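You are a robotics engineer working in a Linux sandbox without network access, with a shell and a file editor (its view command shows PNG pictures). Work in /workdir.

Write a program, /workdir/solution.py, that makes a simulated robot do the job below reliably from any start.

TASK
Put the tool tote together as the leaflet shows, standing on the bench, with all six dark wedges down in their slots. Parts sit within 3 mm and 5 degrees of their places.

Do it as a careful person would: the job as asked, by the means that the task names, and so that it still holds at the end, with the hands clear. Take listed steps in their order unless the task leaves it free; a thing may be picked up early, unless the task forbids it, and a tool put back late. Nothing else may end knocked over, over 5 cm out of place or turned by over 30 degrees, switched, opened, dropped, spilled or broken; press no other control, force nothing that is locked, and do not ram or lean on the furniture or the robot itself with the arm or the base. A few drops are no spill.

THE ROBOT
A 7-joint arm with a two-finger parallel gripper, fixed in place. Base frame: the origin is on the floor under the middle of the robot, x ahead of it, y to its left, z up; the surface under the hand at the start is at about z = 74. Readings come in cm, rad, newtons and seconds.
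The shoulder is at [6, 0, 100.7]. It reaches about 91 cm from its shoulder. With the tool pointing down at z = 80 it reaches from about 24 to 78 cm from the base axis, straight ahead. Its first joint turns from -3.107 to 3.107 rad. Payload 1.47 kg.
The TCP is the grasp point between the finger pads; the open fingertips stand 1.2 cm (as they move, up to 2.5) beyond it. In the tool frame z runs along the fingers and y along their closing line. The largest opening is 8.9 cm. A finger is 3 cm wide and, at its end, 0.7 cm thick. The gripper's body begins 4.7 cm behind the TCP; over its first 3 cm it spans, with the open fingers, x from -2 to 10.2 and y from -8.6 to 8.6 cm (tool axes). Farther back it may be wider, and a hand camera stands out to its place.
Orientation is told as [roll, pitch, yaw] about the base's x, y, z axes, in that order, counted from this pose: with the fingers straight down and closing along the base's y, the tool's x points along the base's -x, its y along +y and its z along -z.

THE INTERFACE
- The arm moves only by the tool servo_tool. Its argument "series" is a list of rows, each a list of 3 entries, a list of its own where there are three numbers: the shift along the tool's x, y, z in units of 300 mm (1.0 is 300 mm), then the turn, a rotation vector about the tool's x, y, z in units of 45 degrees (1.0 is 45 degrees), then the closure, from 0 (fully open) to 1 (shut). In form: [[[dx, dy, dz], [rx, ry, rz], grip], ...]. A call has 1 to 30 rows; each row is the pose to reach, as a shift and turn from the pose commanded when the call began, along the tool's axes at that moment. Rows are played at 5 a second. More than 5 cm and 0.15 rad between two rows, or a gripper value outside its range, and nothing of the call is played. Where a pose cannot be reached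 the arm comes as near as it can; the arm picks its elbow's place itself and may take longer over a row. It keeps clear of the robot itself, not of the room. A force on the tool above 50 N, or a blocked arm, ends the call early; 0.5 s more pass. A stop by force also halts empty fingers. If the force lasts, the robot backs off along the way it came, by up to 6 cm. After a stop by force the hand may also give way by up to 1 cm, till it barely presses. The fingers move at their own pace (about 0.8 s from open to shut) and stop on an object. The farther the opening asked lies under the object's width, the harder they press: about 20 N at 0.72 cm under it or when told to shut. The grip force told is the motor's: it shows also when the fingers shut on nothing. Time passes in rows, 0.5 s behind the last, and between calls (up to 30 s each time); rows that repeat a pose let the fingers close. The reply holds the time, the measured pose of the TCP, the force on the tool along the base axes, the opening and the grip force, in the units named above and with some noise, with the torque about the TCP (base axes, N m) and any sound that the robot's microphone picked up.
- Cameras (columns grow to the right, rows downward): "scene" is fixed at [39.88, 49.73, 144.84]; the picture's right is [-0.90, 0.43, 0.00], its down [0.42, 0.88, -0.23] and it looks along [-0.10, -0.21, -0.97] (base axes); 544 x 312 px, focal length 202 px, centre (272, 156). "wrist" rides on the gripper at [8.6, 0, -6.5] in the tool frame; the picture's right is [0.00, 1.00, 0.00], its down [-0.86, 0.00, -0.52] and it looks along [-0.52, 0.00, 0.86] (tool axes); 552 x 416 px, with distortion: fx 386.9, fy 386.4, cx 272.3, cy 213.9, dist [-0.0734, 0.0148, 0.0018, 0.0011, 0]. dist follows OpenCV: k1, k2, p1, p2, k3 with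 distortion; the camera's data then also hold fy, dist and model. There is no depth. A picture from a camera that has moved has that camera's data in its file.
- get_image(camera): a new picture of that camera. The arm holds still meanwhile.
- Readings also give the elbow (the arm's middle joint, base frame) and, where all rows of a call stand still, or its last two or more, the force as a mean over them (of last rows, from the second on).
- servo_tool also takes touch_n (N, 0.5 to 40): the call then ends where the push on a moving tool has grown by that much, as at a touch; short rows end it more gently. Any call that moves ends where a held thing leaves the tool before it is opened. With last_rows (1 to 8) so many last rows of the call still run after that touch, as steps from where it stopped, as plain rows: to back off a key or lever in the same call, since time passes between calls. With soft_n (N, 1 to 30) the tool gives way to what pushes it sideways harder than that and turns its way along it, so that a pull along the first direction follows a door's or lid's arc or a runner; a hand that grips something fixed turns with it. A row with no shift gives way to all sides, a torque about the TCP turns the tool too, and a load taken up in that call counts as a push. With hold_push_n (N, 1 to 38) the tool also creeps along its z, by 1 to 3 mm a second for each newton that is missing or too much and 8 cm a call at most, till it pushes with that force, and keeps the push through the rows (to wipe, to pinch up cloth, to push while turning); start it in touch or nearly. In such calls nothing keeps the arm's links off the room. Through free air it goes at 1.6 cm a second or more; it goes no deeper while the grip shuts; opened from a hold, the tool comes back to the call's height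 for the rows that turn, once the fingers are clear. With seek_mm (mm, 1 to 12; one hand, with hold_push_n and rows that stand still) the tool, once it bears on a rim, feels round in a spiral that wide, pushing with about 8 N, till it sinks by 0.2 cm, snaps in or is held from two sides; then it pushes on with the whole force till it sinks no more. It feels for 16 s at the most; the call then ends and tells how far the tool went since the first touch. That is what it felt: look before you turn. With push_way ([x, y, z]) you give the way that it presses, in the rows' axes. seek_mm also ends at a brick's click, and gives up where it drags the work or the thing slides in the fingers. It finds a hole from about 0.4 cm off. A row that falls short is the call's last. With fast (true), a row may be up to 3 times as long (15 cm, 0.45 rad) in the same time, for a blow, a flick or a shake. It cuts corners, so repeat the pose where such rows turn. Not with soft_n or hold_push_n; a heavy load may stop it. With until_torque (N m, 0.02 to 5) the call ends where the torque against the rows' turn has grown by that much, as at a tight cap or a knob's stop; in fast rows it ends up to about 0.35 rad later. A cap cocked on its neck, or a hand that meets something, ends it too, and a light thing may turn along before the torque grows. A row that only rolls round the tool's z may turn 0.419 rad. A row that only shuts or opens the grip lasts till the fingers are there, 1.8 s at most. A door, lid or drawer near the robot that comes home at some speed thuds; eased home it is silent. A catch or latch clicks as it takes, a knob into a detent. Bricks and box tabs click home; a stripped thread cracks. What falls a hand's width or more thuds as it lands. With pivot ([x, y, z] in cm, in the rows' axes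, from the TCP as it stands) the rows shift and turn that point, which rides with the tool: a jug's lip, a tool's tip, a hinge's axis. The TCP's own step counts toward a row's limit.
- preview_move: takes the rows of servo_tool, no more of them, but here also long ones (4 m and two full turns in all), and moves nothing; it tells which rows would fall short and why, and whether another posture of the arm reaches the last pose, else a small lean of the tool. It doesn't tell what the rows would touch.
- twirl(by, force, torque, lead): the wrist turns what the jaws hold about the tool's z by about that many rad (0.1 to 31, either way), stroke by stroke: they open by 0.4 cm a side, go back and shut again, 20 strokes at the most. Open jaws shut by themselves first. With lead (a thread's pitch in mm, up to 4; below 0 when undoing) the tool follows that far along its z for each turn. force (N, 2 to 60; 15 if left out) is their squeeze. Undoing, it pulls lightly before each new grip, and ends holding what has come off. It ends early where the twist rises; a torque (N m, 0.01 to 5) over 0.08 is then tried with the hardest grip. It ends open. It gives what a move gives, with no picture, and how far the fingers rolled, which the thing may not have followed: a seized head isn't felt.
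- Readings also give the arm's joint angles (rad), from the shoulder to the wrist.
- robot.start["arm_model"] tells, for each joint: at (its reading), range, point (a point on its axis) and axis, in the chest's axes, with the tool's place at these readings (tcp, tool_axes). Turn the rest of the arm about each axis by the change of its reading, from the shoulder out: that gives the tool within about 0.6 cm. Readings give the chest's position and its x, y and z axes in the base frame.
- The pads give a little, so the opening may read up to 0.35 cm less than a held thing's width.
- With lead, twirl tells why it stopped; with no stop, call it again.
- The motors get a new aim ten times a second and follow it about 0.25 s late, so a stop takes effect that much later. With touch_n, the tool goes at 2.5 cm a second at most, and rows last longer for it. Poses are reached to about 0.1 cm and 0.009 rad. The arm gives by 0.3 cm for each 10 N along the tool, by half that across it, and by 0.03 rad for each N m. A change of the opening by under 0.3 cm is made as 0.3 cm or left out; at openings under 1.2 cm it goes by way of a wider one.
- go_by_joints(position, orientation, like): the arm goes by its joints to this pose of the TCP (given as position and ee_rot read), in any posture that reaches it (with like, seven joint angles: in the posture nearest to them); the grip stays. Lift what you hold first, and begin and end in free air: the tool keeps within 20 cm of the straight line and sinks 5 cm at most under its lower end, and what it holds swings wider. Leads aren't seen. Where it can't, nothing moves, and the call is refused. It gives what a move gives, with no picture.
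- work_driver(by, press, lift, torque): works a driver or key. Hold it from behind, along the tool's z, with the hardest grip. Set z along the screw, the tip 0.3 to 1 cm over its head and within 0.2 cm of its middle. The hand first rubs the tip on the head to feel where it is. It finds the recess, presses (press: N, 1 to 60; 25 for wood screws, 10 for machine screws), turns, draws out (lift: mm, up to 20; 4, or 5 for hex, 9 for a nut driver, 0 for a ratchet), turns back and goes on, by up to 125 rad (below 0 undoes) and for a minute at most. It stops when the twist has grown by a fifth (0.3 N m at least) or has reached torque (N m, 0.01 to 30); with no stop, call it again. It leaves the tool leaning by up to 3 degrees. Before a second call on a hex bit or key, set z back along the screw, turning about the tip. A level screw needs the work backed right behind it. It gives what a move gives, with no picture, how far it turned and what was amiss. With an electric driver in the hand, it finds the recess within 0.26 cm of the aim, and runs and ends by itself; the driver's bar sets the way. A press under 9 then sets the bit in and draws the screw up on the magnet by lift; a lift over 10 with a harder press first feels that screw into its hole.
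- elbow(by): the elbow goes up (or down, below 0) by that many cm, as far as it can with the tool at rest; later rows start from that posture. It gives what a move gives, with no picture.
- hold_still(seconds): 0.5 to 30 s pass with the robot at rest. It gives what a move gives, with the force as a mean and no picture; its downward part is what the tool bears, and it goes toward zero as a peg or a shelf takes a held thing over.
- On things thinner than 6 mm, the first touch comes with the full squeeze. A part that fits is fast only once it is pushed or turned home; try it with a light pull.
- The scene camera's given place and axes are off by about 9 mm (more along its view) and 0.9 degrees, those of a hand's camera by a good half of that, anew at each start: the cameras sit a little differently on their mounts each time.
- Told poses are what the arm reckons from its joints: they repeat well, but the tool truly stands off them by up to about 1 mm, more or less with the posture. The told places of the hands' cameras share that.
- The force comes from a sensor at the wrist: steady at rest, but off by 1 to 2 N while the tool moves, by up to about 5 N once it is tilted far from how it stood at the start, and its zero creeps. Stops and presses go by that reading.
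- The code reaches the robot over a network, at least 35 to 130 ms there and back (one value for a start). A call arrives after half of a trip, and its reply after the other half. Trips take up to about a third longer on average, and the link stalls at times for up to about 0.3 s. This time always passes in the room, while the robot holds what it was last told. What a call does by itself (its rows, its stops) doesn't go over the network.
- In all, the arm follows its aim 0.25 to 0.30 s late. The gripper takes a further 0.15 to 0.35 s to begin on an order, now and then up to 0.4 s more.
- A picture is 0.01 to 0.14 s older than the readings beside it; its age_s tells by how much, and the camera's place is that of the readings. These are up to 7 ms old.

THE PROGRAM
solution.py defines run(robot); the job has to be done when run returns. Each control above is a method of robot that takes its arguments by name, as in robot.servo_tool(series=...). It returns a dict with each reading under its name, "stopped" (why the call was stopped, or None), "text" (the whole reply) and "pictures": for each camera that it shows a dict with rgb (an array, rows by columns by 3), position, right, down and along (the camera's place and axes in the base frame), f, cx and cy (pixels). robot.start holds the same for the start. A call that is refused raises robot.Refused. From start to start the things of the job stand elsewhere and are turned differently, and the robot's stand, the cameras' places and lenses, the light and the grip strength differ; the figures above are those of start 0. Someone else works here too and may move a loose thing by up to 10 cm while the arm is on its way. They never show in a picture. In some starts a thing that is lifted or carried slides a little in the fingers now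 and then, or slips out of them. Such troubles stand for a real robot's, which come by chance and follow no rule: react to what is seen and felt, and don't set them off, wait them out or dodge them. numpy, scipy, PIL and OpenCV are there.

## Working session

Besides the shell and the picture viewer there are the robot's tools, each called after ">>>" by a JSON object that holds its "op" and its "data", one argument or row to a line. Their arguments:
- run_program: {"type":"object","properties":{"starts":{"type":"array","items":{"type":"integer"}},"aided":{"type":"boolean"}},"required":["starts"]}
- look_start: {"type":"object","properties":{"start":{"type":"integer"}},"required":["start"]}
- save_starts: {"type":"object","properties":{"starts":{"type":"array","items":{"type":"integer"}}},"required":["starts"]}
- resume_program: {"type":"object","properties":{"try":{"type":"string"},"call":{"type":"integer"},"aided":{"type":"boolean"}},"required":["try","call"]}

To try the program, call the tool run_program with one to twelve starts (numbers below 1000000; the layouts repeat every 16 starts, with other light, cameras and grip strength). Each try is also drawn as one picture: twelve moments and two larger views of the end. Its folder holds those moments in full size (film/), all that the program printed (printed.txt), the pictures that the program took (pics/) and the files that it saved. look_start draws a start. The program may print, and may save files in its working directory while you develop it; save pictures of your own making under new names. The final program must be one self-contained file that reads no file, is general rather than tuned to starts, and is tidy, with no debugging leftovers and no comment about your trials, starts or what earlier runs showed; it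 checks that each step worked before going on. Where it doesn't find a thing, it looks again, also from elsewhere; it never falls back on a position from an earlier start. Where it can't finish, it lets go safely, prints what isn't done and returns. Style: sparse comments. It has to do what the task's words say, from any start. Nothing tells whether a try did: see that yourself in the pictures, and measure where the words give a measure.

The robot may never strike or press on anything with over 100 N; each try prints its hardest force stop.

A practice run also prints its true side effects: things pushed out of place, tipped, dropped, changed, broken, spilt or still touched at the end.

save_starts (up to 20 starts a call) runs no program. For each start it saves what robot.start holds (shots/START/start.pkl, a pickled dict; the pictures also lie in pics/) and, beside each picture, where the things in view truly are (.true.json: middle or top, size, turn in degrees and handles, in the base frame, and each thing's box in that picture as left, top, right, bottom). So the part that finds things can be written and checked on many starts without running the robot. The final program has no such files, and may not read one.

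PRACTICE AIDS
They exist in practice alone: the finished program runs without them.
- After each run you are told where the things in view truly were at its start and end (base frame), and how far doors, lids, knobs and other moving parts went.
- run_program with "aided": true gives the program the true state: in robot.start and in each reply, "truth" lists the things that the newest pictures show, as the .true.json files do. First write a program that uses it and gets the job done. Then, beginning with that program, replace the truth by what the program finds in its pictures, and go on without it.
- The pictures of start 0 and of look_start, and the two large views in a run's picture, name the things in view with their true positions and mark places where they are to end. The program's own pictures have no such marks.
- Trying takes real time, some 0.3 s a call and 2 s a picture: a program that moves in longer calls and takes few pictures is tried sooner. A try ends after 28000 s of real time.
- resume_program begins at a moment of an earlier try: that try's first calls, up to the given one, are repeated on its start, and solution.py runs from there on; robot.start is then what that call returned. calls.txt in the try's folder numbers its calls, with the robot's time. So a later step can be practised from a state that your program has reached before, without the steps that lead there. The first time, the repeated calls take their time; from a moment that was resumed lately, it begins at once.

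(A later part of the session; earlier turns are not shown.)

```bash
cd /workdir; sed -n 262,340p src/45_lookout.py; sed -n 110,260p src/20_vision.py
```

```text
        fit = Fit([thing], [self.look()], self.things, IN_PLAY, spans=(2, 2))
        thing.lost |= fit.count > 25 and fit.score < (0.72 if thing.shape is SIDE else 0.55) and not thing.sought

    def tote_candidates(self, spot, radius, views):
        """Fits of the tote as far as it is built, standing within radius of a spot."""
        bottom, tote = self.bottom, self.tote()
        others = [other for other in self.things if other not in tote and not other.lost]
        body = Solid(np.concatenate([carry(inv(bottom.T) @ part.T, part.shape.blocks) for part in tote]))
        body.twins = BOTTOM.twins[:1]
        grid = floor_grid(spot[:2] - radius - 20, spot[:2] + radius + 20, 0.5)
        shapes = {part.shape for part in tote} - {SIDE, HANDLE}
        woods = [evidence_for(shape, views, others, grid, self.level) for shape in shapes]
        peaks = template_peaks(body, np.eye(4), lambda z: np.minimum(1, sum(wood(z) for wood in woods)), grid,
                               norm(grid - spot[:2]) < radius, 4)
        moves = [max((shift(self.level * Z) @ T @ twin @ inv(bottom.T) for twin in BOTTOM.twins), key=np.trace)
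                 for _, T in peaks]
        return [Fit([Thing(part.shape, move @ part.T) for part in tote], views, others, spans=WIDE[:4] + WIDE)
                for move in moves]

    def candidates(self, shape, guesses, spot, radius, views):
        """Fits of the shape at some guessed poses, on the bench round a spot, and failing these, anywhere near it."""
        if shape is BOTTOM:
            return self.tote_candidates(spot, radius, views)
        others = [other for other in self.things if not other.lost]

        def fitted(poses, spans=WIDE):
            fits = (Fit([Thing(shape, T)], views, others, ANYHOW, shift(carry(T, shape.middle)), spans) for T in poses)
            return [fit for fit in fits if fit.count > 20 and carry(fit.T, shape.hull)[:, 2].min() > self.level - 0.3
                    and all(overlap(shape, fit.T, other) < 0.25 for other in others)]

        fits = search(shape, views, others, spot, radius, shape.rests) + fitted(guesses)
        if radius < 30 and all(fit.score < 0.75 for fit in fits):
            poses = tumbled_poses(shape, views, others, spot, min(radius, 18))
            flips = [spin_about(shape.middle, np.pi * axis) for axis in (X, Y, Z) if len(shape.twins) < 4]
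            fits += fitted(poses + [T @ flip for T in poses[:1] for flip in flips])
        for _ in range(3):  # in the shade colours mislead, so doubtful fits are also sought by their edges alone
            best = sorted(fits, key=lambda fit: -fit.score)[:3]
            if best and 0.35 < best[0].score < 0.65:
                fits += fitted([fit.T @ shift(self.dice.normal(0, 0.3, 3))
                                @ spin_about(shape.middle, self.dice.normal(0, 0.5 / shape.radius, 3))
                                for fit in best * 4], NEAR)
        return fits

    def find_tote_from_above(self):
        """With something in the hand, only a look from higher up is to be had."""
        self.rise(self.arm.T[2, 3] + 12)
        view = self.look()
        if not self.tote_seen:
            fit = best_of(self.tote_candidates(self.bottom.middle, 15, [view]))
            if fit.score > 0.55 and fit.count > 80:
                self.move_tote(fit.T @ inv(self.bottom.T))

    def find_again(self, thing, guesses):
        """Looks for a lost thing in ever wider circles. Returns the pictures."""
        spot, views = np.r_[thing.middle[:2], self.level], []
        azimuth, frame = heading(spot - self.arm.shoulder), self.facing(self.bottom.T)
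        guesses, self.floor = [T for T in [thing.T, *guesses] if norm(T[:3, 3] - spot) < 30], 18
        try:
            for radius, turns in ((15, (1.5, -1.5, 0)), (28, (2.4, -2.4, 0.7)), (70, ())):
                for turn in turns:
                    views += self.view(spot + 2 * Z, 34 if radius < 20 else 44, azimuth + turn, 0.45)
                if not turns:
                    views += self.tour(frame, FIRST_TOUR + SECOND_TOUR)
                find = functools.partial(self.candidates, thing.shape, guesses, spot, radius)
                T = self.hunt(thing.shape, views, find)
                if T is not None:
                    break
            else:
                raise Trouble(f'a {thing.shape.name} is not to be seen')
        finally:
            self.floor = 0
        if thing is self.bottom:
            self.move_tote(T @ inv(thing.T))
        else:
            thing.T = T
        thing.lost, thing.sought = False, True
        self.widen_fence(thing.corners)
        return views
        k1, k2, p1, p2, k3 = self.dist
        r2 = np.minimum(x * x + y * y, 2)
        gain = 1 + r2 * (k1 + r2 * (k2 + r2 * k3))
        uv = np.stack([x * gain + 2 * p1 * x * y + p2 * (r2 + 2 * x * x),
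                       y * gain + p1 * (r2 + 2 * y * y) + 2 * p2 * x * y], -1) * self.focal + self.centre
        return uv, (c[..., 2] > 3) & (uv > 4).all(-1) & (uv < self.size - 5).all(-1)

    def outline(self, blocks):
        mask = np.zeros(self.size[::-1], np.uint8)
        for block in blocks:
            if carry(inv(self.T), block)[:, 2].max() > 3:
                cv2.fillConvexPoly(mask, cv2.convexHull(self.project(block)[0].round().astype(np.int32)), 1)
        return mask

    def fingers(self):
        return [] if self.opening is None else carry(self.tool, finger_blocks(self.opening, 0.15))

    def visible(self, thing, others):
        """Indices of the edge points that this picture can show."""
        shape, T, eye = thing.shape, thing.T, self.T[:3, 3]
        index = np.nonzero(norm(carry(T, shape.edges) - eye) < shape.range)[0]
        index = index[self.project(carry(T, shape.edges[index]))[1]]
        lifted = shape.edges + 0.05 * shape.outward
        if len(index):
            index = index[~hidden(shape.normals, shape.offsets, lifted[index], carry(inv(T), eye))]
        if len(index) and self.opening is not None:
            index = index[~hidden(*planes(self.fingers()), carry(T, lifted[index]), eye)]
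        ray = carry(T, shape.middle) - eye
        for other in others:
            k = np.clip((other.middle - eye) @ ray / (ray @ ray), 0, 1)
            near = norm(eye + k * ray - other.middle) < other.shape.radius + k * shape.radius + 1
            if len(index) and near and other is not thing:
                back = inv(other.T)
                index = index[~hidden(other.shape.normals, other.shape.offsets,
                                      carry(back @ T, lifted[index]), carry(back, eye))]
        return index

    def match(self, shape, T, index, span):
        """Seeks each edge point across its edge: offset (px), weight, slope (px per cm), support, rim."""
        points, along, outward = carry(T, shape.edges[index]), *(
            v[index] @ T[:3, :3].T for v in (shape.along, shape.outward))
        rays = points - self.T[:3, 3]
        across = unit(np.cross(rays, along))
        across *= np.where((across * outward).sum(1) < 0, -1, 1)[:, None]
        rim = np.abs((unit(np.cross(across, along)) * outward).sum(1)) < shape.sharpness[index]
        uv, framed = self.project(points)
        tangent = unit(self.project(points + 0.02 * along)[0] - uv)
        normal = tangent[:, ::-1] * [1, -1]
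        gain = ((self.project(points + 0.02 * across)[0] - uv) * normal).sum(1) / 0.02
        normal *= np.sign(gain)[:, None]
        steps = np.arange(-span - 2.5, span + 2.6, 0.5)
        spots = uv[:, None] + normal[:, None] * steps[:, None]
        profile = sum(sample(self.image, spots + k * tangent[:, None]) for k in (-1.5, 0, 1.5)) / 3
        slope = norm(profile[:, 5:-3] - profile[:, 3:-5]) / np.sqrt(profile[:, 4:-4].mean(2) / 120 + 0.1)
        tone = sample(self.tone(shape.tone), spots)
        inner, outer, steps = tone[:, :-8], tone[:, 8:], steps[4:-4]
        fitting = np.where(rim[:, None], (0.15 + 0.85 * inner) * (1 - 0.6 * outer),
                           0.15 + 0.85 * np.minimum(inner, outer))
        if span > 6:  # from afar only the outline can be told from other edges
            fitting = rim[:, None] * np.clip(1.6 * inner, 0, 1) * np.clip(1 - 1.6 * outer, 0, 1)
        merit = slope / (slope + 15) * fitting * np.exp(-0.5 * (steps / (0.6 * span)) ** 2)
        merit = merit[:, 1:-1] * ((slope[:, 1:-1] > slope[:, :-2]) & (slope[:, 1:-1] >= slope[:, 2:]))
        i, j = np.arange(len(index)), merit.argmax(1) + 1
        a, b, c = slope[i, j - 1], slope[i, j], slope[i, j + 1]
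        found = framed & (merit.max(1) > 0)
        offset = np.where(found, steps[j] + 0.25 * (a - c) / np.minimum(a - 2 * b + c, -1e-6), span)
        weight = found * np.clip(b / 20, 0, 1) ** 2 * np.clip(fitting[i, j] * 2.5, 0, 1)
        tolerance = np.maximum(0.9, 0.037 * np.abs(gain))
        support = found * np.clip((b - 3) / 7, 0, 1) * np.exp(-0.5 * (offset / tolerance) ** 2)
        support *= np.clip(0.2 + 2 * inner[i, j], 0, 1)
        shaded = outward[:, 2] < -0.4  # lower edges merge with the shadow
        weight *= np.where(shaded, 0.3, 1) / (1 + (offset / ((0.7 if span > 6 else 0.3) * span)) ** 2) ** 2
        return offset, weight, across * np.abs(gain)[:, None], support, rim & ~shaded


class Fit:
    """Draws the edges of things that move as one onto those in some pictures.

    spread holds what is known beforehand: three shifts and three turns, about the axes of the pose `about`.
    """

    def __init__(self, things, views, others, spread=ON_BENCH, about=None, spans=(6, 5, 4, 3, 2, 2), move=np.eye(4)):
        about = shift(things[0].T[:3, 3]) if about is None else about
        others = [other for other in others if other not in things]
        back, stiffness = inv(about), np.diag(np.asarray(spread, float) ** -2)
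        for step, span in enumerate(spans):
            if step in (0, len(spans) - 2):
                group = [Thing(thing.shape, move @ thing.T) for thing in things]
                seen = [(view, thing, view.visible(moved, others + group))
                        for view in views for thing, moved in zip(things, group)]
            so_far = back @ move @ about
            H, g = stiffness.copy(), -stiffness @ np.r_[so_far[:3, 3], rotvec(so_far)]
            support, rims = [np.zeros(0)], [np.zeros(0, bool)]
            for view, thing, index in seen:
                if len(index) > 3:
                    offset, weight, slope, good, rim = view.match(thing.shape, move @ thing.T, index, span)
                    slope = slope @ about[:3, :3]
                    J = np.c_[slope, np.cross(carry(back @ move @ thing.T, thing.shape.edges[index]), slope)]
                    H += J.T @ (J * weight[:, None])
                    g += J.T @ (weight * offset)
                    support.append(good)
                    rims.append(rim)
            change = np.linalg.solve(H, g)
            move = rigid(about @ shift(change[:3]) @ spin(change[3:]) @ back @ move)
        support, rims = np.concatenate(support), np.concatenate(rims)
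        self.move, self.T = move, rigid(move @ things[0].T)
        self.count, self.total = rims.sum(), support.sum()
        self.score = support[rims].sum() / (self.count + 3)
        self.merit = self.total * self.score


def lengthwise(thing, fit, views, others):
    """Long edges fit anywhere along a bar or a side: this moves the fit to where the few edges across do as well."""
    shape, others = thing.shape, [other for other in others if other is not thing]
    steps, inertia = (75, 10) if shape is HANDLE else (140, 2)

    def evidence(offset):
        moved, total = Thing(shape, fit.T @ shift(offset * X)), -min(inertia, 12 * abs(offset))
        for view in views:
            index = view.visible(moved, others)
            if len(index):
                *_, support, rim = view.match(shape, moved.T, index, 2)
                across = np.abs(shape.along[index, 0]) < 0.5
                total += (support[across] - 0.3).sum() + 0.3 * (support[rim & ~across] - 0.45).sum()
        return total

    if fit.count < 20 or (evidence(0) > 40 * len(views) if shape is HANDLE else fit.score > 0.8):
        return fit
    offset = max(np.arange(-steps, steps + 1) * 0.06, key=evidence)
    moved = Thing(shape, fit.T @ shift(offset * X))
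    return Fit([moved], views, others, ANYHOW / 10, spans=(3, 2, 2)) if offset else fit


def bench_colour(colours):
    """The commonest warm colour among these."""
    colours = colours[(colours[:, 0] > -0.05) & (colours[:, 1] > 0.02)]
    colours = colours[::max(1, len(colours) // 1500)] / [0.015, 0.02, 0.25]
    near = norm(colours[:, None] - colours) < 1.5
    return np.float32(np.median(colours[near[near.sum(1).argmax()]], 0) * [0.015, 0.02, 0.25])


def calibrate(camera, things, views, spans):
    """Fits the camera's offset together with the things' places. Returns how far the bench's height moved."""
    rise = 0.0
    for span in spans:
        n = 7 + 3 * len(things)
        H, g = np.diag(np.r_[[4.0] * 3, [1e4] * 3, 4.0, np.ones(n - 7)]), np.zeros(n)
        for view, (k, thing) in itertools.product(views, enumerate(things)):
            index = view.visible(thing, things)
            if len(index) < 10:
                continue
```

View /workdir/tmp/v.png

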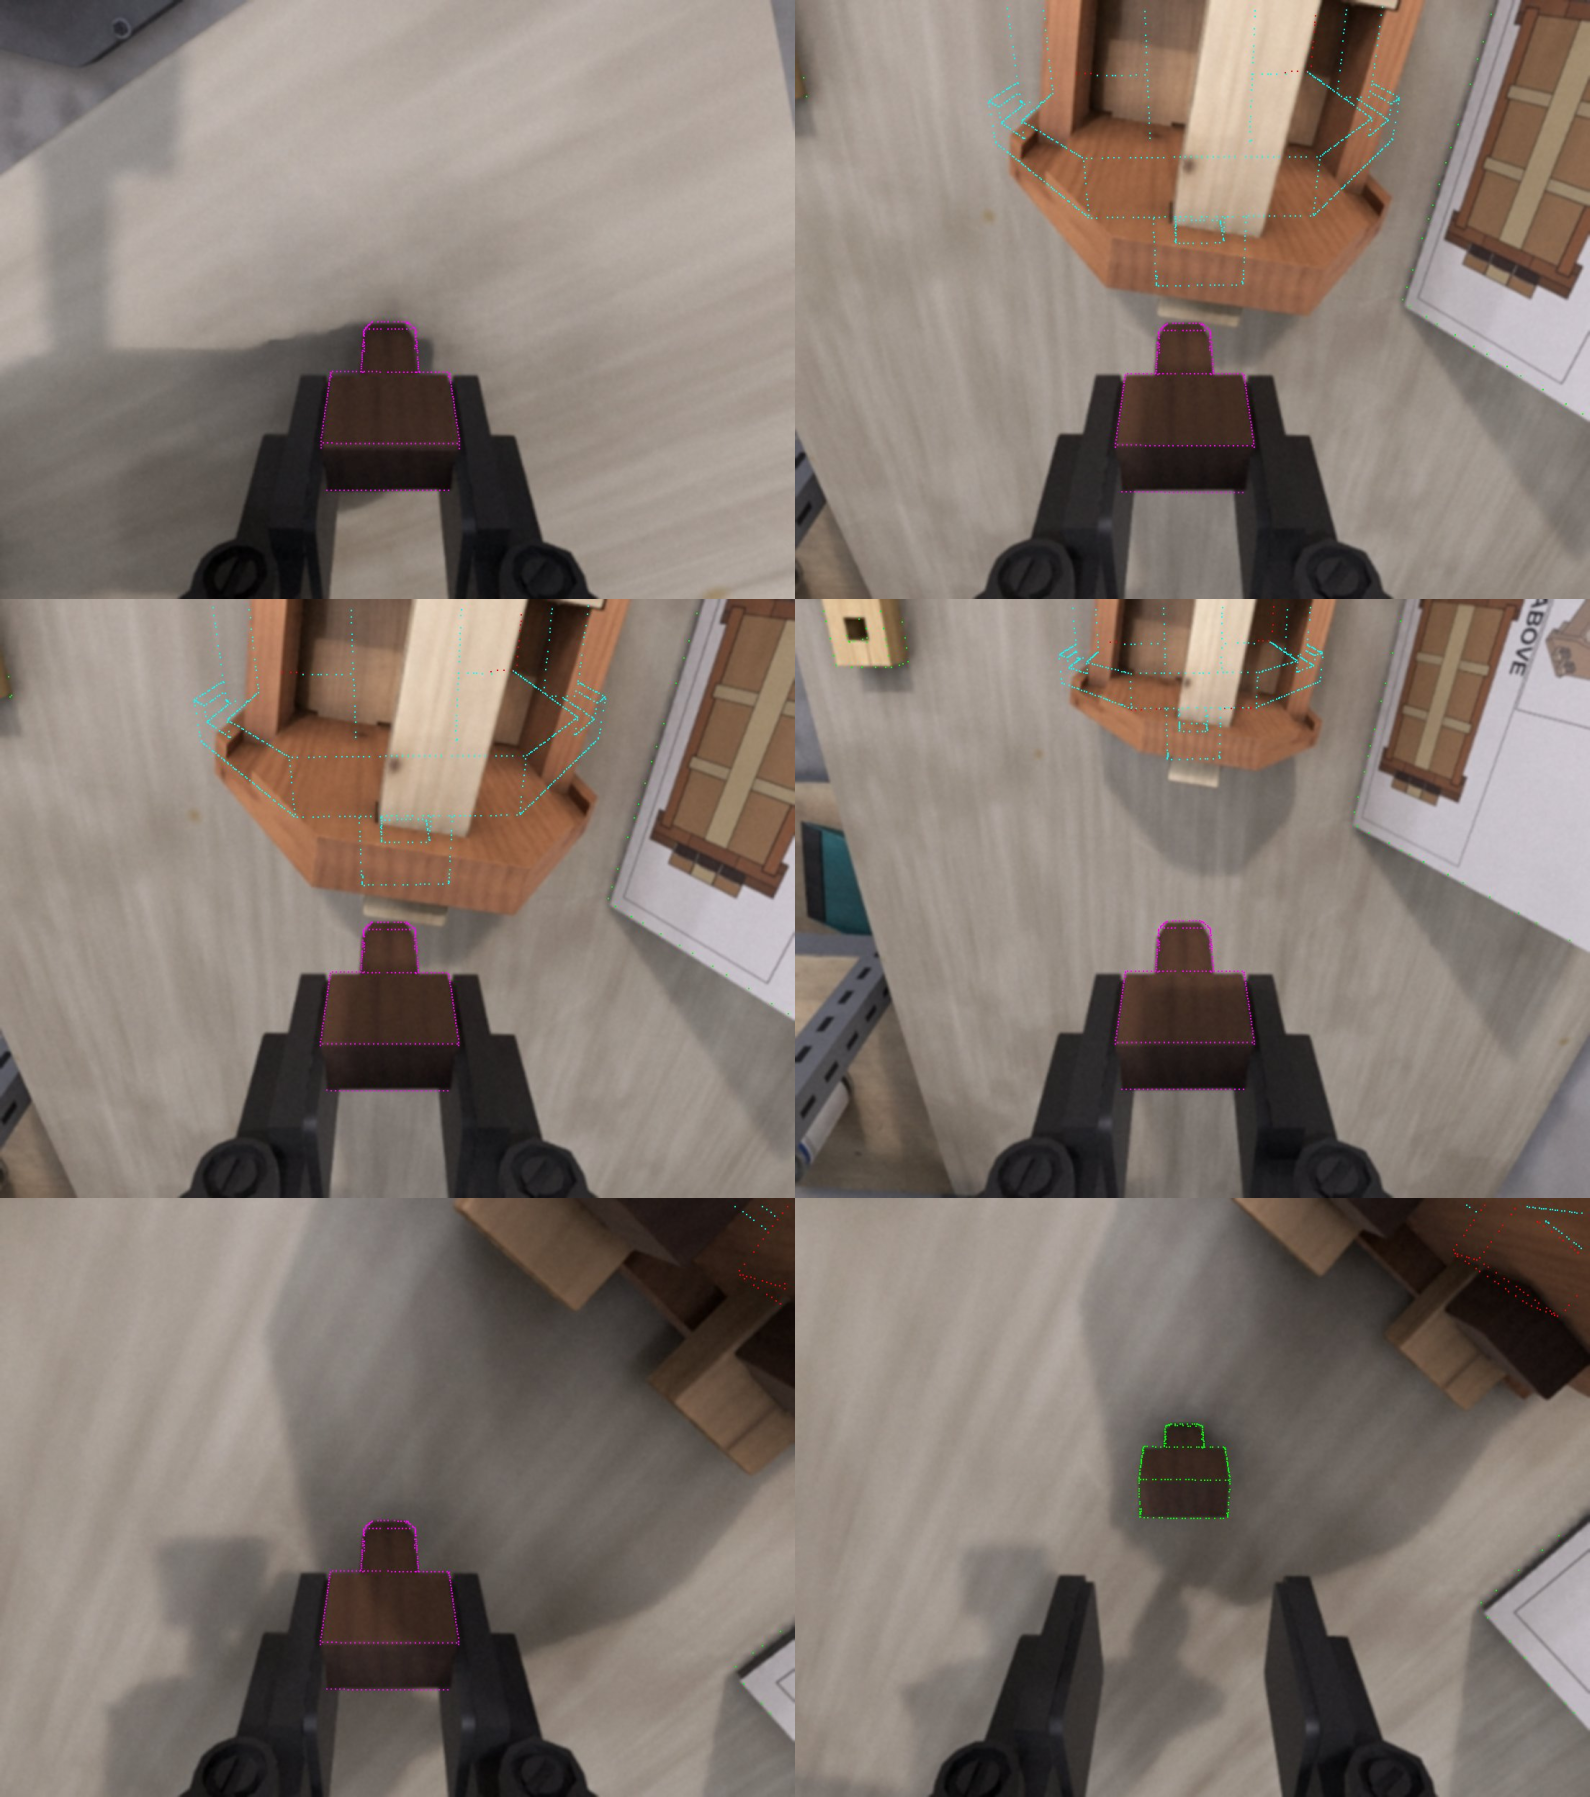

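```bash
cd /workdir; wc -l src/*.py; cat src/60_job.py
```

```text
   268 src/10_geom.py
   433 src/20_vision.py
   193 src/30_arm.py
   267 src/40_bench.py
   339 src/45_lookout.py
   479 src/50_plan.py
   572 src/60_job.py
    74 src/x_base.py
  2625 total

# ---------------------------------------------------------------- handling

# Offsets to try in turn where a part does not enter: the way it can slide in the fingers, and square to that.
NUDGES = 0.06 * np.array([(0, 0), (0, 0), (1, 0), (-1, 0), (0, 0.8), (0, -0.8), (2, 0), (-2, 0),
                          (0, 0), (3, 0), (-3, 0), (1, 0.8), (-1, -0.8), (1, -0.8), (-1, 0.8)])
LAG = np.repeat([0.1, 0.009], 3)


class Handler(Planner):
    """Takes things, sets them down and fits them."""

    def __init__(self, robot):
        super().__init__(robot)
        self.entered, self.fallen, self.taken_hold = None, False, None

    def take(self, plan):
        """Grips the thing as planned, after a last look at it."""
        arm, thing = self.arm, plan.thing
        thing.T = thought = thing.T @ plan.twin
        self.travel(thing.T @ plan.grip @ shift(0, 0, -HOVER), plan.width + SPARE)
        self.look_at(thing)
        if any(other.lost for other in self.things) or thing.shape.apart(thing.T, thought) > 0.8:
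            raise Trouble('things have moved')
        grip = thing.T @ plan.grip
        if not self.go([grip @ shift(0, 0, -k) for k in (4.5, 3.5, 2.7, 2, 1.4, 0.9, 0.5, 0.2, 0)], touch_n=6):
            if norm(arm.T[:3, 3] - grip[:3, 3]) > 0.3:
                arm.move(grip @ shift(0, 0, -HOVER))
                self.bumps.append(grip)
                thing.lost = True
                raise Trouble('the fingers met something')
            arm.move(shift(0.1 * Z) @ arm.T)
        arm.set_opening(0)
        self.width = plan.width
        if not -0.5 < arm.opening - plan.width < 0.25:
            self.let_go()
            self.bumps.append(grip)
            thing.lost = True
            raise Trouble(f'no grip on the {thing.shape.name}')
        self.held, self.fallen, thing.sought = thing, abs(thing.T[2, 2]) < 0.9, False
        self.hold = self.first_hold = between_pads(inv(arm.measured) @ thing.T, inv(plan.G))
        self.look(just_taken=True)
        self.taken_hold = self.hold

    def let_go(self):
        arm, self.held = self.arm, None
        arm.set_opening(self.width + SPARE)
        arm.follow([arm.T @ shift(0, 0, -k) for k in (0.4, 1, 2, 3, 4.5, HOVER)])

    def creep(self, way, length, most):
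        """Goes on by single millimetres till the push reaches `most`. Tells whether it went all the way."""
        rest = self.arm.force()
        for _ in range(max(1, round(length / 0.1))):
            if not self.go([shift(0.1 * way) @ self.arm.T] * 4) or (rest - self.arm.felt) @ way > most:
                return False
        return True

    def set_down(self, T):
        self.travel(shift(2.5 * Z) @ T @ inv(self.hold))
        self.look()
        over = shift(1.6 * Z) @ T @ inv(self.hold)
        self.go(line(self.arm.T, over, 0.4, 0.05) + line(over, shift(-1.1 * Z) @ over, 0.25), touch_n=4)
        self.creep(-Z, 2.5, 0.6)
        thing = self.held
        self.let_go()
        thing.T = T
        thing.stops += (thing.middle[:2],)
        self.look_at(thing)
        if thing.shape is SIDE and self.fallen and abs(T[2, 2]) > 0.9:  # which face has the grooves shows best now
            thing.lost = True

    def slide(self, T):
        """Slides the held thing over the bench."""
        self.go(line(self.arm.T, T @ inv(self.hold), 0.3), touch_n=8)
        self.let_go()
        self.look()

    def drag(self, thing):
        """Draws a thing that cannot be gripped into the open with the shut fingertips."""
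        arm, poses = self.arm, self.plan_dragging(thing)
        if poses is None:
            raise Trouble(f'the {thing.shape.name} cannot be moved')
        self.travel(poses[0] @ shift(0, 0, -4), 0)
        self.go(line(arm.T, shift(0.4 * Z) @ poses[0], 0.4), touch_n=4)
        self.creep(-Z, 1.4, 3)
        step = shift(poses[1][:3, 3] - poses[0][:3, 3])
        self.go(line(arm.T, step @ arm.T, 0.3), touch_n=8)
        self.go(line(arm.T, arm.T @ shift(0, 0, -4)))
        thing.T, thing.lost = step @ thing.T, True

    def aim(self, seat, left):
        """Where the held part is to stand before a gate."""
        way, closing = self.way_out(seat), self.arm.T[:3, 1]
        sliding = unit(np.cross(way, Z if seat.shape is END else closing))
        main, other = NUDGES[seat.misses % len(NUDGES)] * (2.5 if seat.shape is WEDGE else 1)
        if seat.rise:
            main, other = 2 * other, main
        offset = main * sliding + other * np.cross(way, sliding) * (seat.shape is not END)
        if seat.shape is SIDE:
            offset -= 0.02 * self.bottom.T[:3, :3] @ seat.aside  # the groove's inner wall guides it, the outer does not
        return shift(offset) @ self.place_of(seat, left) @ seat.stance

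    def pivoting(self, seat, dip, swing=0.0):
        """A turn of the bar in its first hole."""
        hole = carry(self.place_of(seat), 10.7 * seat.way + 0.8 * Z)
        return spin_about(hole, dip * np.cross(self.way_out(seat), Z) + swing * Z)

    def confirm(self, seat):
        """Makes sure that the last look showed nothing against going on with the held part."""
        thing = self.held
        slid = not self.held_seen or (seat.rise and thing.shape.apart(self.hold, self.taken_hold) > 1.3)
        if slid and thing is not self.entered and self.depth_left(seat, thing.T) < seat.start + seat.rise:
            self.withdraw(seat, seat.start + seat.rise)
        if self.bottom.lost or slid:
            raise Trouble(f'the {thing.shape.name} has slid in the fingers' if slid else 'the tote has moved')

    def align(self, seat, gate):
        """Brings the held part square before a gate. Returns how far it is from it.

        The servo comes to rest up to half a millimetre off, anew after each small detour;
        so it makes detours until the picture shows the part in line.
        """
        arm, thing, R = self.arm, self.held, self.bottom.T[:3, :3]
        way, aside = R @ seat.way, R @ seat.aside
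        leads = [-14 * seat.way + 0.8 * Z] if seat.shape is HANDLE else seat.leads
        across = np.eye(3) - np.outer(way, way) - (np.outer(Z, Z) if seat.shape is END else 0)
        slack = np.where(seat.aside, 1, 2 if seat.rise else 1) * (3 if seat.shape is WEDGE else 1)
        errors = [np.zeros(6)]
        for k in range(7):
            lag = np.clip(np.mean(errors[1:] or errors, 0), -LAG, LAG)
            goal = self.aim(seat, gate + 0.28) @ inv(self.hold) @ shift(-lag[:3]) @ spin(-lag[3:])
            if gate == seat.gates[0]:
                detour = shift(0.9 * way + 0.35 * (aside + np.cross(way, aside))) @ goal @ spin([0.025] * 3)
            else:
                detour = shift(0.4 * way) @ self.pivoting(seat, 0.025, 0.025) @ goal
            if seat.shape is END:
                goal = shift(0.2 * Z) @ goal
            back = shift(0.4 * way) @ arm.T
            self.go([back] + line(back, detour, 0.5) + [detour] + line(detour, goal, 0.4) + [goal])
            if seat.shape is END:
                self.creep(-Z, 0.7, 1.5)
            commanded, view = arm.T, self.look()
            self.bottom.lost |= not self.tote_seen
            self.confirm(seat)
            off = inv(commanded) @ view.tool
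            errors.append(np.r_[off[:3, 3], rotvec(off)])
            left = self.depth_left(seat, thing.T) - seat.rise / 2
            wanted = self.aim(seat, left)
            miss = carry(thing.T, leads) - carry(wanted, leads)
            if seat.shape is END:  # it stands on the bench, whatever height the picture suggests
                rays = carry(wanted, leads) - view.T[:3, 3]
                miss -= rays * miss[:, 2:] / rays[:, 2:]
            miss, skew = (np.abs(miss @ across @ R) / slack).max(), norm(rotvec(inv(wanted) @ thing.T)) / slack.min()
            if max(miss / 0.03, skew / 0.007) < 1 + 0.18 * k:
                break
        return left - gate

    def heel_and_toe(self, seat, gap):
        """Lowers a board's heel into its groove, moves it up to the groove's floor, and brings the toe in as well."""
        along = unit(np.subtract(*carry(self.held.T, seat.leads)) * [1, 1, 0])
        if not self.creep(-Z, gap + 0.6 * seat.rise, 1.2):
            return False
        self.creep(along, 0.3 if seat.shape is SIDE else 0.4, 1.0)
        if not self.creep(-Z, 0.9 * seat.rise, 1.5 if seat.shape is SIDE else 3):
            return False
        T = self.held.T
        level = shift(-0.1 * along) @ T @ spin_about(seat.leads[1], -rotvec(seat.stance)) @ inv(T)
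        return self.go(line(self.arm.T, level @ self.arm.T, 0.3, 0.015))

    def withdraw(self, seat, left):
        """Draws the held part straight back till its leads have this much left."""
        way, thing = self.way_out(seat), self.held
        depths = (carry(thing.T, seat.leads) - carry(self.place_of(seat), seat.leads)) @ way
        least = self.depth_left(seat, thing.T) if seat.shape is HANDLE else depths.min()
        self.go(line(self.arm.T, shift(max(0.2, left - least) * way) @ self.arm.T, 0.3), touch_n=12)

    def enter(self, seat, gate):
        thing = self.held
        for _ in range(4 if seat.rise else 7):
            gap = self.align(seat, gate)
            if seat.rise:
                free = self.heel_and_toe(seat, gap)
            else:
                depth, most = {END: (0.8, 6), WEDGE: (0.4, 5), HANDLE: (0.4, 2)}[seat.shape]
                free = self.creep(-self.way_out(seat), max(gap, 0) + depth, most)
            self.look()
            inside = gate - self.depth_left(seat, thing.T)
            if free and (inside > 0.08 and self.astray(seat, thing.T) < 0.35 if seat.rise else inside > 0.18):
                seat.misses, self.entered = 0, thing
                return
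            seat.misses += 1
            self.withdraw(seat, gate + 0.6)
        raise Trouble(f'the {seat.shape.name} does not enter')

    def pass_ledge(self, seat):
        """Brings a side past the tops of its grooves' outer walls, which begin lower than the inner ones."""
        arm, thing = self.arm, self.held
        for nudge in 0.03, 0.08, 0.05, 0.13:
            start = shift(-nudge * self.bottom.T[:3, :3] @ seat.aside) @ self.place_of(seat, 8.2) @ inv(thing.T) @ arm.T
            self.go(line(arm.T, start, 0.25, 0.02) + [start] + line(start, shift(-1.2 * Z) @ start, 0.2), touch_n=5)
            self.look()
            if self.astray(seat, thing.T) < 0.25 and self.depth_left(seat, thing.T) < 7.3:
                return
            self.withdraw(seat, 8.2)

    def advance(self, seat, left):
        """Slides the held part along its way till this much is left; draws it out again where it sticks."""
        arm, thing, stride, snags = self.arm, self.held, 2.0, 0
        way, now = self.way_out(seat), self.depth_left(seat, thing.T)
        while now > left + 0.15:
            if snags > 3 or self.bottom.lost or self.astray(seat, thing.T) > 0.45:
                self.withdraw(seat, seat.start)
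                self.entered = None
                raise Trouble(f'the {seat.shape.name} sticks')
            step, start = min(now - left, stride), self.place_of(seat, now) @ inv(self.hold) if snags else arm.T
            if not self.go(line(arm.T, start, 0.3) + line(start, shift(-step * way) @ start, 0.25), touch_n=7):
                self.go([shift(0.2 * way) @ arm.T] * 2)
            self.look()
            before, now = now, self.depth_left(seat, thing.T)
            stride, snags = (5.0, snags) if before - now > 0.5 * step else (1.0, snags + 1)

    def stir(self, T, way):
        """Frees a bar that binds by small moves across its way."""
        sides = 0 * Z, np.cross(way, Z), np.cross(Z, way), Z, -Z, 0 * Z
        self.go([shift(0.15 * side) @ T for side in sides for _ in range(2)] + [T])

    def feed(self, seat, left):
        """Carries the bar on through the first end till this much is left, or the fingers come up to an end.

        An end that it rubs leans over and binds it: so it goes tip down, and gives way to the hole's walls.
        """
        arm, bar, way = self.arm, self.held, self.way_out(seat)
        rest, ease, snags = arm.force(), np.zeros(3), 0
        while True:
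            now = self.depth_left(seat, bar.T)
            stride = min(3, now - left, self.stroke_from(seat, arm.T))
            if stride < 0.3:
                return
            if snags > 6 or self.bottom.lost:
                raise Trouble('the handle bar sticks')
            start, goal = (shift(ease) @ self.pivoting(seat, 0.03) @ self.place_of(seat, depth) @ inv(self.hold)
                           for depth in (now, now - stride))
            self.go(line(arm.T, start, 0.4) + line(start, goal, 0.25), touch_n=2.5)
            push = arm.force() - rest
            if abs(push[2]) > 1.5:
                ease = np.clip(ease + 0.02 * push[2] * Z, -0.15, 0.15)
            if push @ way > 1.5:
                self.stir(shift(0.5 * way) @ arm.T, way)
            self.look()
            snags += self.depth_left(seat, bar.T) > now - 0.5

    def thread(self, seat, left):
        """Brings the bar's tip through the second end. Where it catches, the end leans away and holds the push."""
        arm, way = self.arm, self.way_out(seat)
        self.withdraw(seat, seat.gates[1] + 0.6)
        self.enter(seat, seat.gates[1])
        rest = arm.force()
        for _ in range(round((self.depth_left(seat, self.held.T) - left) / 0.1)):
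            self.go([shift(-0.1 * way) @ arm.T] * 4)
            if (arm.felt - rest) @ way > 0.8:
                self.stir(arm.T, way)
                if (arm.felt - rest) @ way > 2:
                    break

    def insert(self, seat, until):
        thing = self.held
        if thing is not self.entered:
            for descend in False, True:
                self.travel(self.approach(seat) @ inv(self.hold), descend=descend)
                self.look()
                self.bottom.lost |= descend and not self.tote_seen
                self.confirm(seat)
            home = self.place_of(seat, until) @ inv(self.hold)
            if not self.arm.solve(home)[1][0] or any(
                    hand_gap(part.shape, inv(home) @ part.T, self.width + 1, 0.2) < -0.05 for part in self.tote()):
                raise Trouble(f'the {seat.shape.name} has slid in the fingers')
            self.enter(seat, seat.gates[0])
        way = self.way_out(seat)
        if seat.shape is HANDLE:
            self.feed(seat, max(until, seat.gates[1] + 0.7))
            if until < seat.gates[1] and self.depth_left(seat, thing.T) < seat.gates[1] + 1.2:
                self.thread(seat, until)
        elif seat.shape is WEDGE:
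            self.go(line(self.arm.T, shift((until + 0.3 - self.depth_left(seat, thing.T)) * Z) @ self.arm.T, 0.25),
                    touch_n=7)
            self.creep(-Z, until + 0.6, 2)
        else:
< truncated 41 characters >f.depth_left(seat, thing.T) > 7.3:
                self.pass_ledge(seat)
            self.advance(seat, 0.3)
            self.creep(-way, 0.7, 5 if seat.shape is END else 2)
        self.leave(seat)

    def leave(self, seat):
        """Lets go of a part in its seat."""
        thing = self.held
        left = self.depth_left(seat, thing.T)
        self.let_go()
        stays_short = seat.shape is HANDLE or (seat.shape is END and left > 0.5)
        self.check(seat, thing, [self.look()], left if stays_short else 0)

    def fit_in_seat(self, seat, thing, views, left):
        """Takes the thing to have this much depth left, unless the pictures clearly show otherwise."""
        shape, others = thing.shape, [other for other in self.things if other is not thing]
        expected, guided = self.place_of(seat, left), seat.way[2] > 0
        if shape is HANDLE:  # in one hole only, it hangs tip down or tail down
            guesses = [self.pivoting(seat, dip) @ expected for dip in (0.06, -0.09)]
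        else:
            guesses = [self.place_of(seat, depth) for depth in np.arange(0, min(seat.gates[-1], 4.5) + 0.3, 0.4)]
        fits = [Fit([Thing(shape, T)], views, others, GUIDED if guided else ANYHOW / 10, spans=NEAR)
                for T in [expected, *guesses]]
        for spread, spans in (ANYHOW / 10, NEAR), (ANYHOW, WIDE):
            fit = Fit([thing], views, others, spread, spans=spans)
            if not guided or shape.apart(fit.T, self.place_of(seat, self.depth_left(seat, fit.T))) > 0.8:
                fits.append(fit)
        fit, *rivals = (lengthwise(thing, fit, views, others) if shape is HANDLE else fit for fit in fits)
        if seat.rise and fit.score > 0.5:  # a board's long edges fit as well a little higher
            rivals = [rival for rival in rivals if shape.apart(rival.T, fit.T) > 1.2]
        return best_of([fit] + [rival for rival in rivals if rival.merit > 1.35 * fit.merit + 3
                                and (shape is HANDLE or rival.score > fit.score + 0.1)])

    def check(self, seat, thing, views, left=0.0, felt_home=False):
        """Sees where a thing sits that should have this much depth left, and counts it in if it is home."""
        fit = self.fit_in_seat(seat, thing, views, left)
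        thing.T = fit.T
        if seat.shape is HANDLE and self.in_holes(seat, fit.T).all():
            thing.T = self.place_of(seat, self.depth_left(seat, fit.T))
            thing.T = Fit([thing], views, self.things, IN_HOLES, thing.T, NEAR).T
        thing.lost, seat.thing, thing.seat = fit.score < 0.27, None, None
        place, middle = self.place_of(seat), seat.shape.middle
        off = inv(place) @ thing.T
        miss = carry(off, middle) - middle
        if seat.way[2]:  # it cannot sink too far, and the hand tells its height better than a picture
            miss[2] -= np.clip(miss[2], -0.5, 0.3 * felt_home)
        if not thing.lost and norm(rotvec(off)) < 0.08 and norm(miss) < (0.15 if seat.shape is HANDLE else 0.25):
            thing.T, seat.thing, thing.seat = place @ levelled(off, 0), thing, seat

    def press(self, seat, wedge):
        """Pushes a wedge that stands proud down with the shut fingertips, and feels where it ends."""
        arm, aside, rows = self.arm, self.bottom.T[:3, :3] @ seat.aside, self.seat_grips(seat, seat.short)
        grips = (shift(k * aside) @ self.place_of(seat) @ grasps_of(WEDGE).G[i]
                 for i, _, _ in rows for k in (0, 0.2, 0.4))
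        grip = next((T for T in grips if self.hindrances([shift(k * Z) @ T for k in (1, 3, 4.6)], 0, self.tote())
                     in (set(), {wedge})), None)
        if grip is None:
            raise Trouble('a wedge is out of reach')
        over = shift(4.6 * Z) @ grip
        self.travel(over, 0)
        touched = not self.go(line(over, shift(0.4 * Z) @ grip, 0.15), touch_n=8)
        proud = max(0, hand(0)[0].gap(WEDGE, inv(arm.measured) @ self.place_of(seat)))
        self.go(line(arm.T, over) + line(over, over @ shift(0, 0, -2)), 4.0)
        wedge.T = self.place_of(seat, proud)
        self.check(seat, wedge, [self.look()], proud, touched and proud < 0.2)
        wedge.lost |= not touched and not seat.thing

    def pushing_pose(self, seat, left):
        """A tool pose with the shut fingertips against the bar's tail when it is home, free from this far back."""
        way, tips = self.way_out(seat), np.concatenate(finger_blocks(0, -0.05)[::2])
        for lean, quarters in itertools.product((0, 0.25, -0.25), (1, 3, 0, 2)):
            outward = unit((self.bottom.T[:3, 3] + 14 * way - self.arm.shoulder) * [1, 1, 0])
            T = spin(lean * np.cross(outward, Z)) @ spin((heading(way) + quarters * QUARTER) * Z) @ DOWN
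            corners = carry(T, tips)
            touching = carry(T, 2.4 * Z) * (1 - np.abs(Z)) - way * (way @ carry(T, 2.4 * Z) - (corners @ way).min())
            T = shift(carry(self.place_of(seat), 14 * seat.way + 0.35 * Z) - touching - corners[:, 2].min() * Z) @ T
            poses = np.array([shift(depth * way + rise * Z) @ T for depth, rise in ((0, 0), (left, 0), (left, 4))])
            if self.arm.solve(poses)[1].all() and self.room(poses[1], 0) > 0.2:
                return T
        raise Trouble('the handle bar is out of reach')

    def push(self, seat, bar):
        """Pushes the bar home by its tail with the shut fingers: held fast, it would bind in its two holes.

        The fingers may touch it some way before their outline does; each stroke narrows down by how much.
        """
        arm, left, early = self.arm, self.depth_left(seat, bar.T), 0.9
        home = inv(self.place_of(seat)) @ self.pushing_pose(seat, left + 1.5)
        self.travel(shift(4 * Z) @ self.place_of(seat, left + 1.5) @ home, 0)
        self.travel(self.place_of(seat, left + 1.5) @ home)
        reached = np.inf
        for _ in range(6):
            expected = max(0, min(left, reached - early))
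            bar.T = self.place_of(seat, expected)
            self.check(seat, bar, [self.look()], expected)
            left = self.depth_left(seat, bar.T)
            if left < 0.08 or bar.lost or self.bottom.lost or not self.in_holes(seat, bar.T).all():
                break
            seat.thing = bar.seat = None
            early = min(early, reached - left)
            self.go(line(arm.T, self.place_of(seat, early) @ home, 0.2), touch_n=2.5)
            reached = self.depth_left(seat, arm.measured @ inv(home))
            self.go(line(arm.T, shift(0.6 * self.way_out(seat)) @ arm.T, 0.3))
        self.go(line(arm.T, shift(4 * Z) @ arm.T))


# ---------------------------------------------------------------- the job

class Job(Handler):
    def __init__(self, robot):
        super().__init__(robot)
        self.put_aside, self.target = [], None

    def move_aside(self, thing, waiting=()):
        """Sets the thing down in a free place: upright, or else on a face from which it can be stood upright."""
        if thing.shape is HANDLE and len(self.tote()) > 2 and self.engaged(self.steps[4][0], thing.T):
            raise Trouble('the handle bar is in the way')
        plan = self.plan_moving(thing, waiting)
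        if not plan and len(self.tote()) == 1 and distance_between(thing, self.bottom) < 3:
            sliding = self.plan_sliding([thing])
            if sliding and not sliding.blockers & set(waiting):
                self.site = sliding.goal
                return self.carry_out(sliding, self.slide, [thing, *waiting])
        for other in set(waiting) & set(self.loose()) - {self.entered, *self.put_aside}:
            if not plan and distance_between(thing, other) < 8:
                self.put_aside.append(other)
                plan = self.plan_moving(other, self.loose())
        if not plan or plan.blockers & set(waiting):
            plan = self.plan_drawing(thing)
            return self.carry_out(plan, self.slide) if plan else self.drag(thing)
        self.carry_out(plan, self.set_down, waiting)

    def choose(self, seats):
        """The best of these seats to fill next, and a plan for it."""
        options = []
        for seat in seats:
            for seat.way in (X, -X) if seat.shape is HANDLE else (seat.way,):
                plan = self.plan_fitting(seat, self.loose(seat.shape), seat.start)
                options += [(plan, seat, seat.way)] if plan else []
        if not options:
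            return seats[0], None
        plan, seat, seat.way = min(options, key=lambda option: option[0].cost)
        return seat, plan

    def prepare(self):
        """Makes one move that is better made before the ends stand. Tells whether there was any."""
        if not list(self.good_sites(self.bottom.T[None], 0.5)):
            plan = self.plan_sliding()
            if plan:
                self.site = plan.goal
                self.carry_out(plan, self.slide)
                return True
        self.site = None
        for thing in self.loose():
            if (distance_between(thing, self.bottom) < 12 and thing.shape is not END and thing not in self.put_aside
                    and not self.stays_at_hand(thing)):
                self.put_aside.append(thing)
                self.move_aside(thing)
                return True
        return False

    def carry_out(self, plan, then, waiting=()):
        """Takes the thing and goes on with it; but first clears away one thing that is in the way."""
        if plan.blockers:
            return self.move_aside(min(plan.blockers, key=lambda other: other.shape.radius), [plan.thing, *waiting])
        self.take(plan)
        then(plan.goal)

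    def find_lost(self):
        """Finds a lost thing, and sees what else has been disturbed there. Tells whether any was lost."""
        thing = next((thing for thing in [self.bottom, *self.things] if thing.lost), None)
        if thing:
            views = self.find_again(thing, [self.place_of(seat, left) for seat in self.open_seats(thing.shape)
                                            for left in np.arange(0, min(seat.gates[-1], 4), 0.8)])
            self.review(views)
            self.check_seats(views)
        return thing is not None

    def do_next(self):
        for _ in range(5):
            if not self.find_lost():
                break
        self.skyline = self.relief(self.things, 7)
        seats = self.open_seats()
        shape = seats[0].shape
        if not self.loose(shape):
            self.find_missing()
        if len(self.tote()) == 1 and self.prepare():
            return
        begun = [(seat, thing) for seat in seats for thing in self.loose(shape) if self.engaged(seat, thing.T)]
        seat, self.entered = begun[0] if begun else (None, None)
        if begun:
            if shape is HANDLE and self.depth_left(seat, self.entered.T) < 0:
                seat.way = -seat.way
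            left = self.depth_left(seat, self.entered.T)
            if shape is WEDGE or (shape is HANDLE and self.in_holes(seat, self.entered.T).all()):
                seat.misses += 1
                if seat.misses % 4:
                    return (self.press if shape is WEDGE else self.push)(seat, self.entered)
            plan = self.plan_fitting(seat, [self.entered], max(left, seat.gates[1]) if shape is HANDLE else left)
            if shape is WEDGE and left > 1.2:  # it stands on its tip, and is better put in afresh
                self.entered = None
        else:
            seat, plan = self.choose(seats)
        if plan:
            self.target = seat
            self.carry_out(plan, functools.partial(self.insert, seat))
        elif self.loose(shape) and self.seat_grips(seat, seat.start) and not begun:
            self.move_aside(min(self.loose(shape), key=lambda thing: -thing.T[2, 2]))
        else:
            raise Trouble(f'no {shape.name} can be brought to its place')

    def free_hand(self):
        """Leaves what is held in its seat if it has entered, else in a free place or right below."""
        thing, seat = self.held, self.target
        if thing and thing is self.bottom:
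            self.let_go()
        elif thing and seat and seat.shape is thing.shape and (thing is self.entered or self.engaged(seat, thing.T)):
            self.leave(seat)
        elif thing:
            self.look()
            if self.bottom.lost:
                self.find_tote_from_above()
            spot = self.spot_for_held()
            if spot is not None:
                with contextlib.suppress(Trouble):
                    self.set_down(spot)
            if self.held:
                height = thing.corners[:, 2].min() - self.level
                self.go(line(self.arm.T, shift(-height * Z) @ self.arm.T, 0.3), touch_n=3)
                self.let_go()
                thing.lost = True

    def check_seats(self, views):
        """Reopens the seats whose parts are seen not to be in place. An end that is wedged cannot have left it."""
        wedges = [seat.thing for seat in self.steps[1] if seat.thing]
        for thing in self.tote() if self.tote_seen else ():
            wedged = thing.shape is END and any(norm(wedge.middle - thing.middle) < 10 for wedge in wedges)
            fit = Fit([thing], views, self.things, IN_PLAY, spans=(2, 2))
            if thing.seat and not wedged and fit.count > 25 and (fit.score < 0.5 or thing.shape is HANDLE):
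                self.check(thing.seat, thing, views)

    def inspect(self):
        frame = self.facing(self.bottom.T)
        views = [view for v, azimuth in ((-9, 0.9), (-9, -1.9), (9, -0.9), (9, 1.9))
                 for view in self.view(carry(frame, (0, v, 19)), 24, heading(frame[:, 0]) + azimuth)]
        self.track_tote(views)
        self.check_seats(views)
        self.find_lost()

    def assemble(self):
        most, idle, troubles = 1, 0, 0
        while self.open_seats() and idle < 24:
            try:
                self.free_hand()
                if troubles and troubles % 4 == 0:
                    troubles += 1
                    self.inspect()
                self.unrest = 0.3 * min(max(0, troubles - 1, idle - 10), 5)
                self.do_next()
                if not self.open_seats():
                    self.inspect()
            except (Trouble, self.arm.robot.Refused) as trouble:
                troubles += 1
                print(f'Trying again: {trouble}.')
            idle += 1
            if len(self.tote()) > most:
                most, idle, troubles, self.put_aside = len(self.tote()), 0, 0, []

    def stand_clear(self):
        self.free_hand()
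        self.rise(self.level + 32)


def run(robot):
    job = Job(robot)
    for steps in (job.survey, job.assemble), (job.stand_clear,):
        try:
            for step in steps:
                step()
        except (Trouble, robot.Refused) as trouble:
            print(f'Stopped: {trouble}.')
    missing = [seat.shape.name for step in job.steps for seat in step if not seat.thing]
    print('Not in place: ' + ', '.join(missing) if missing else 'The tote is assembled.')
```

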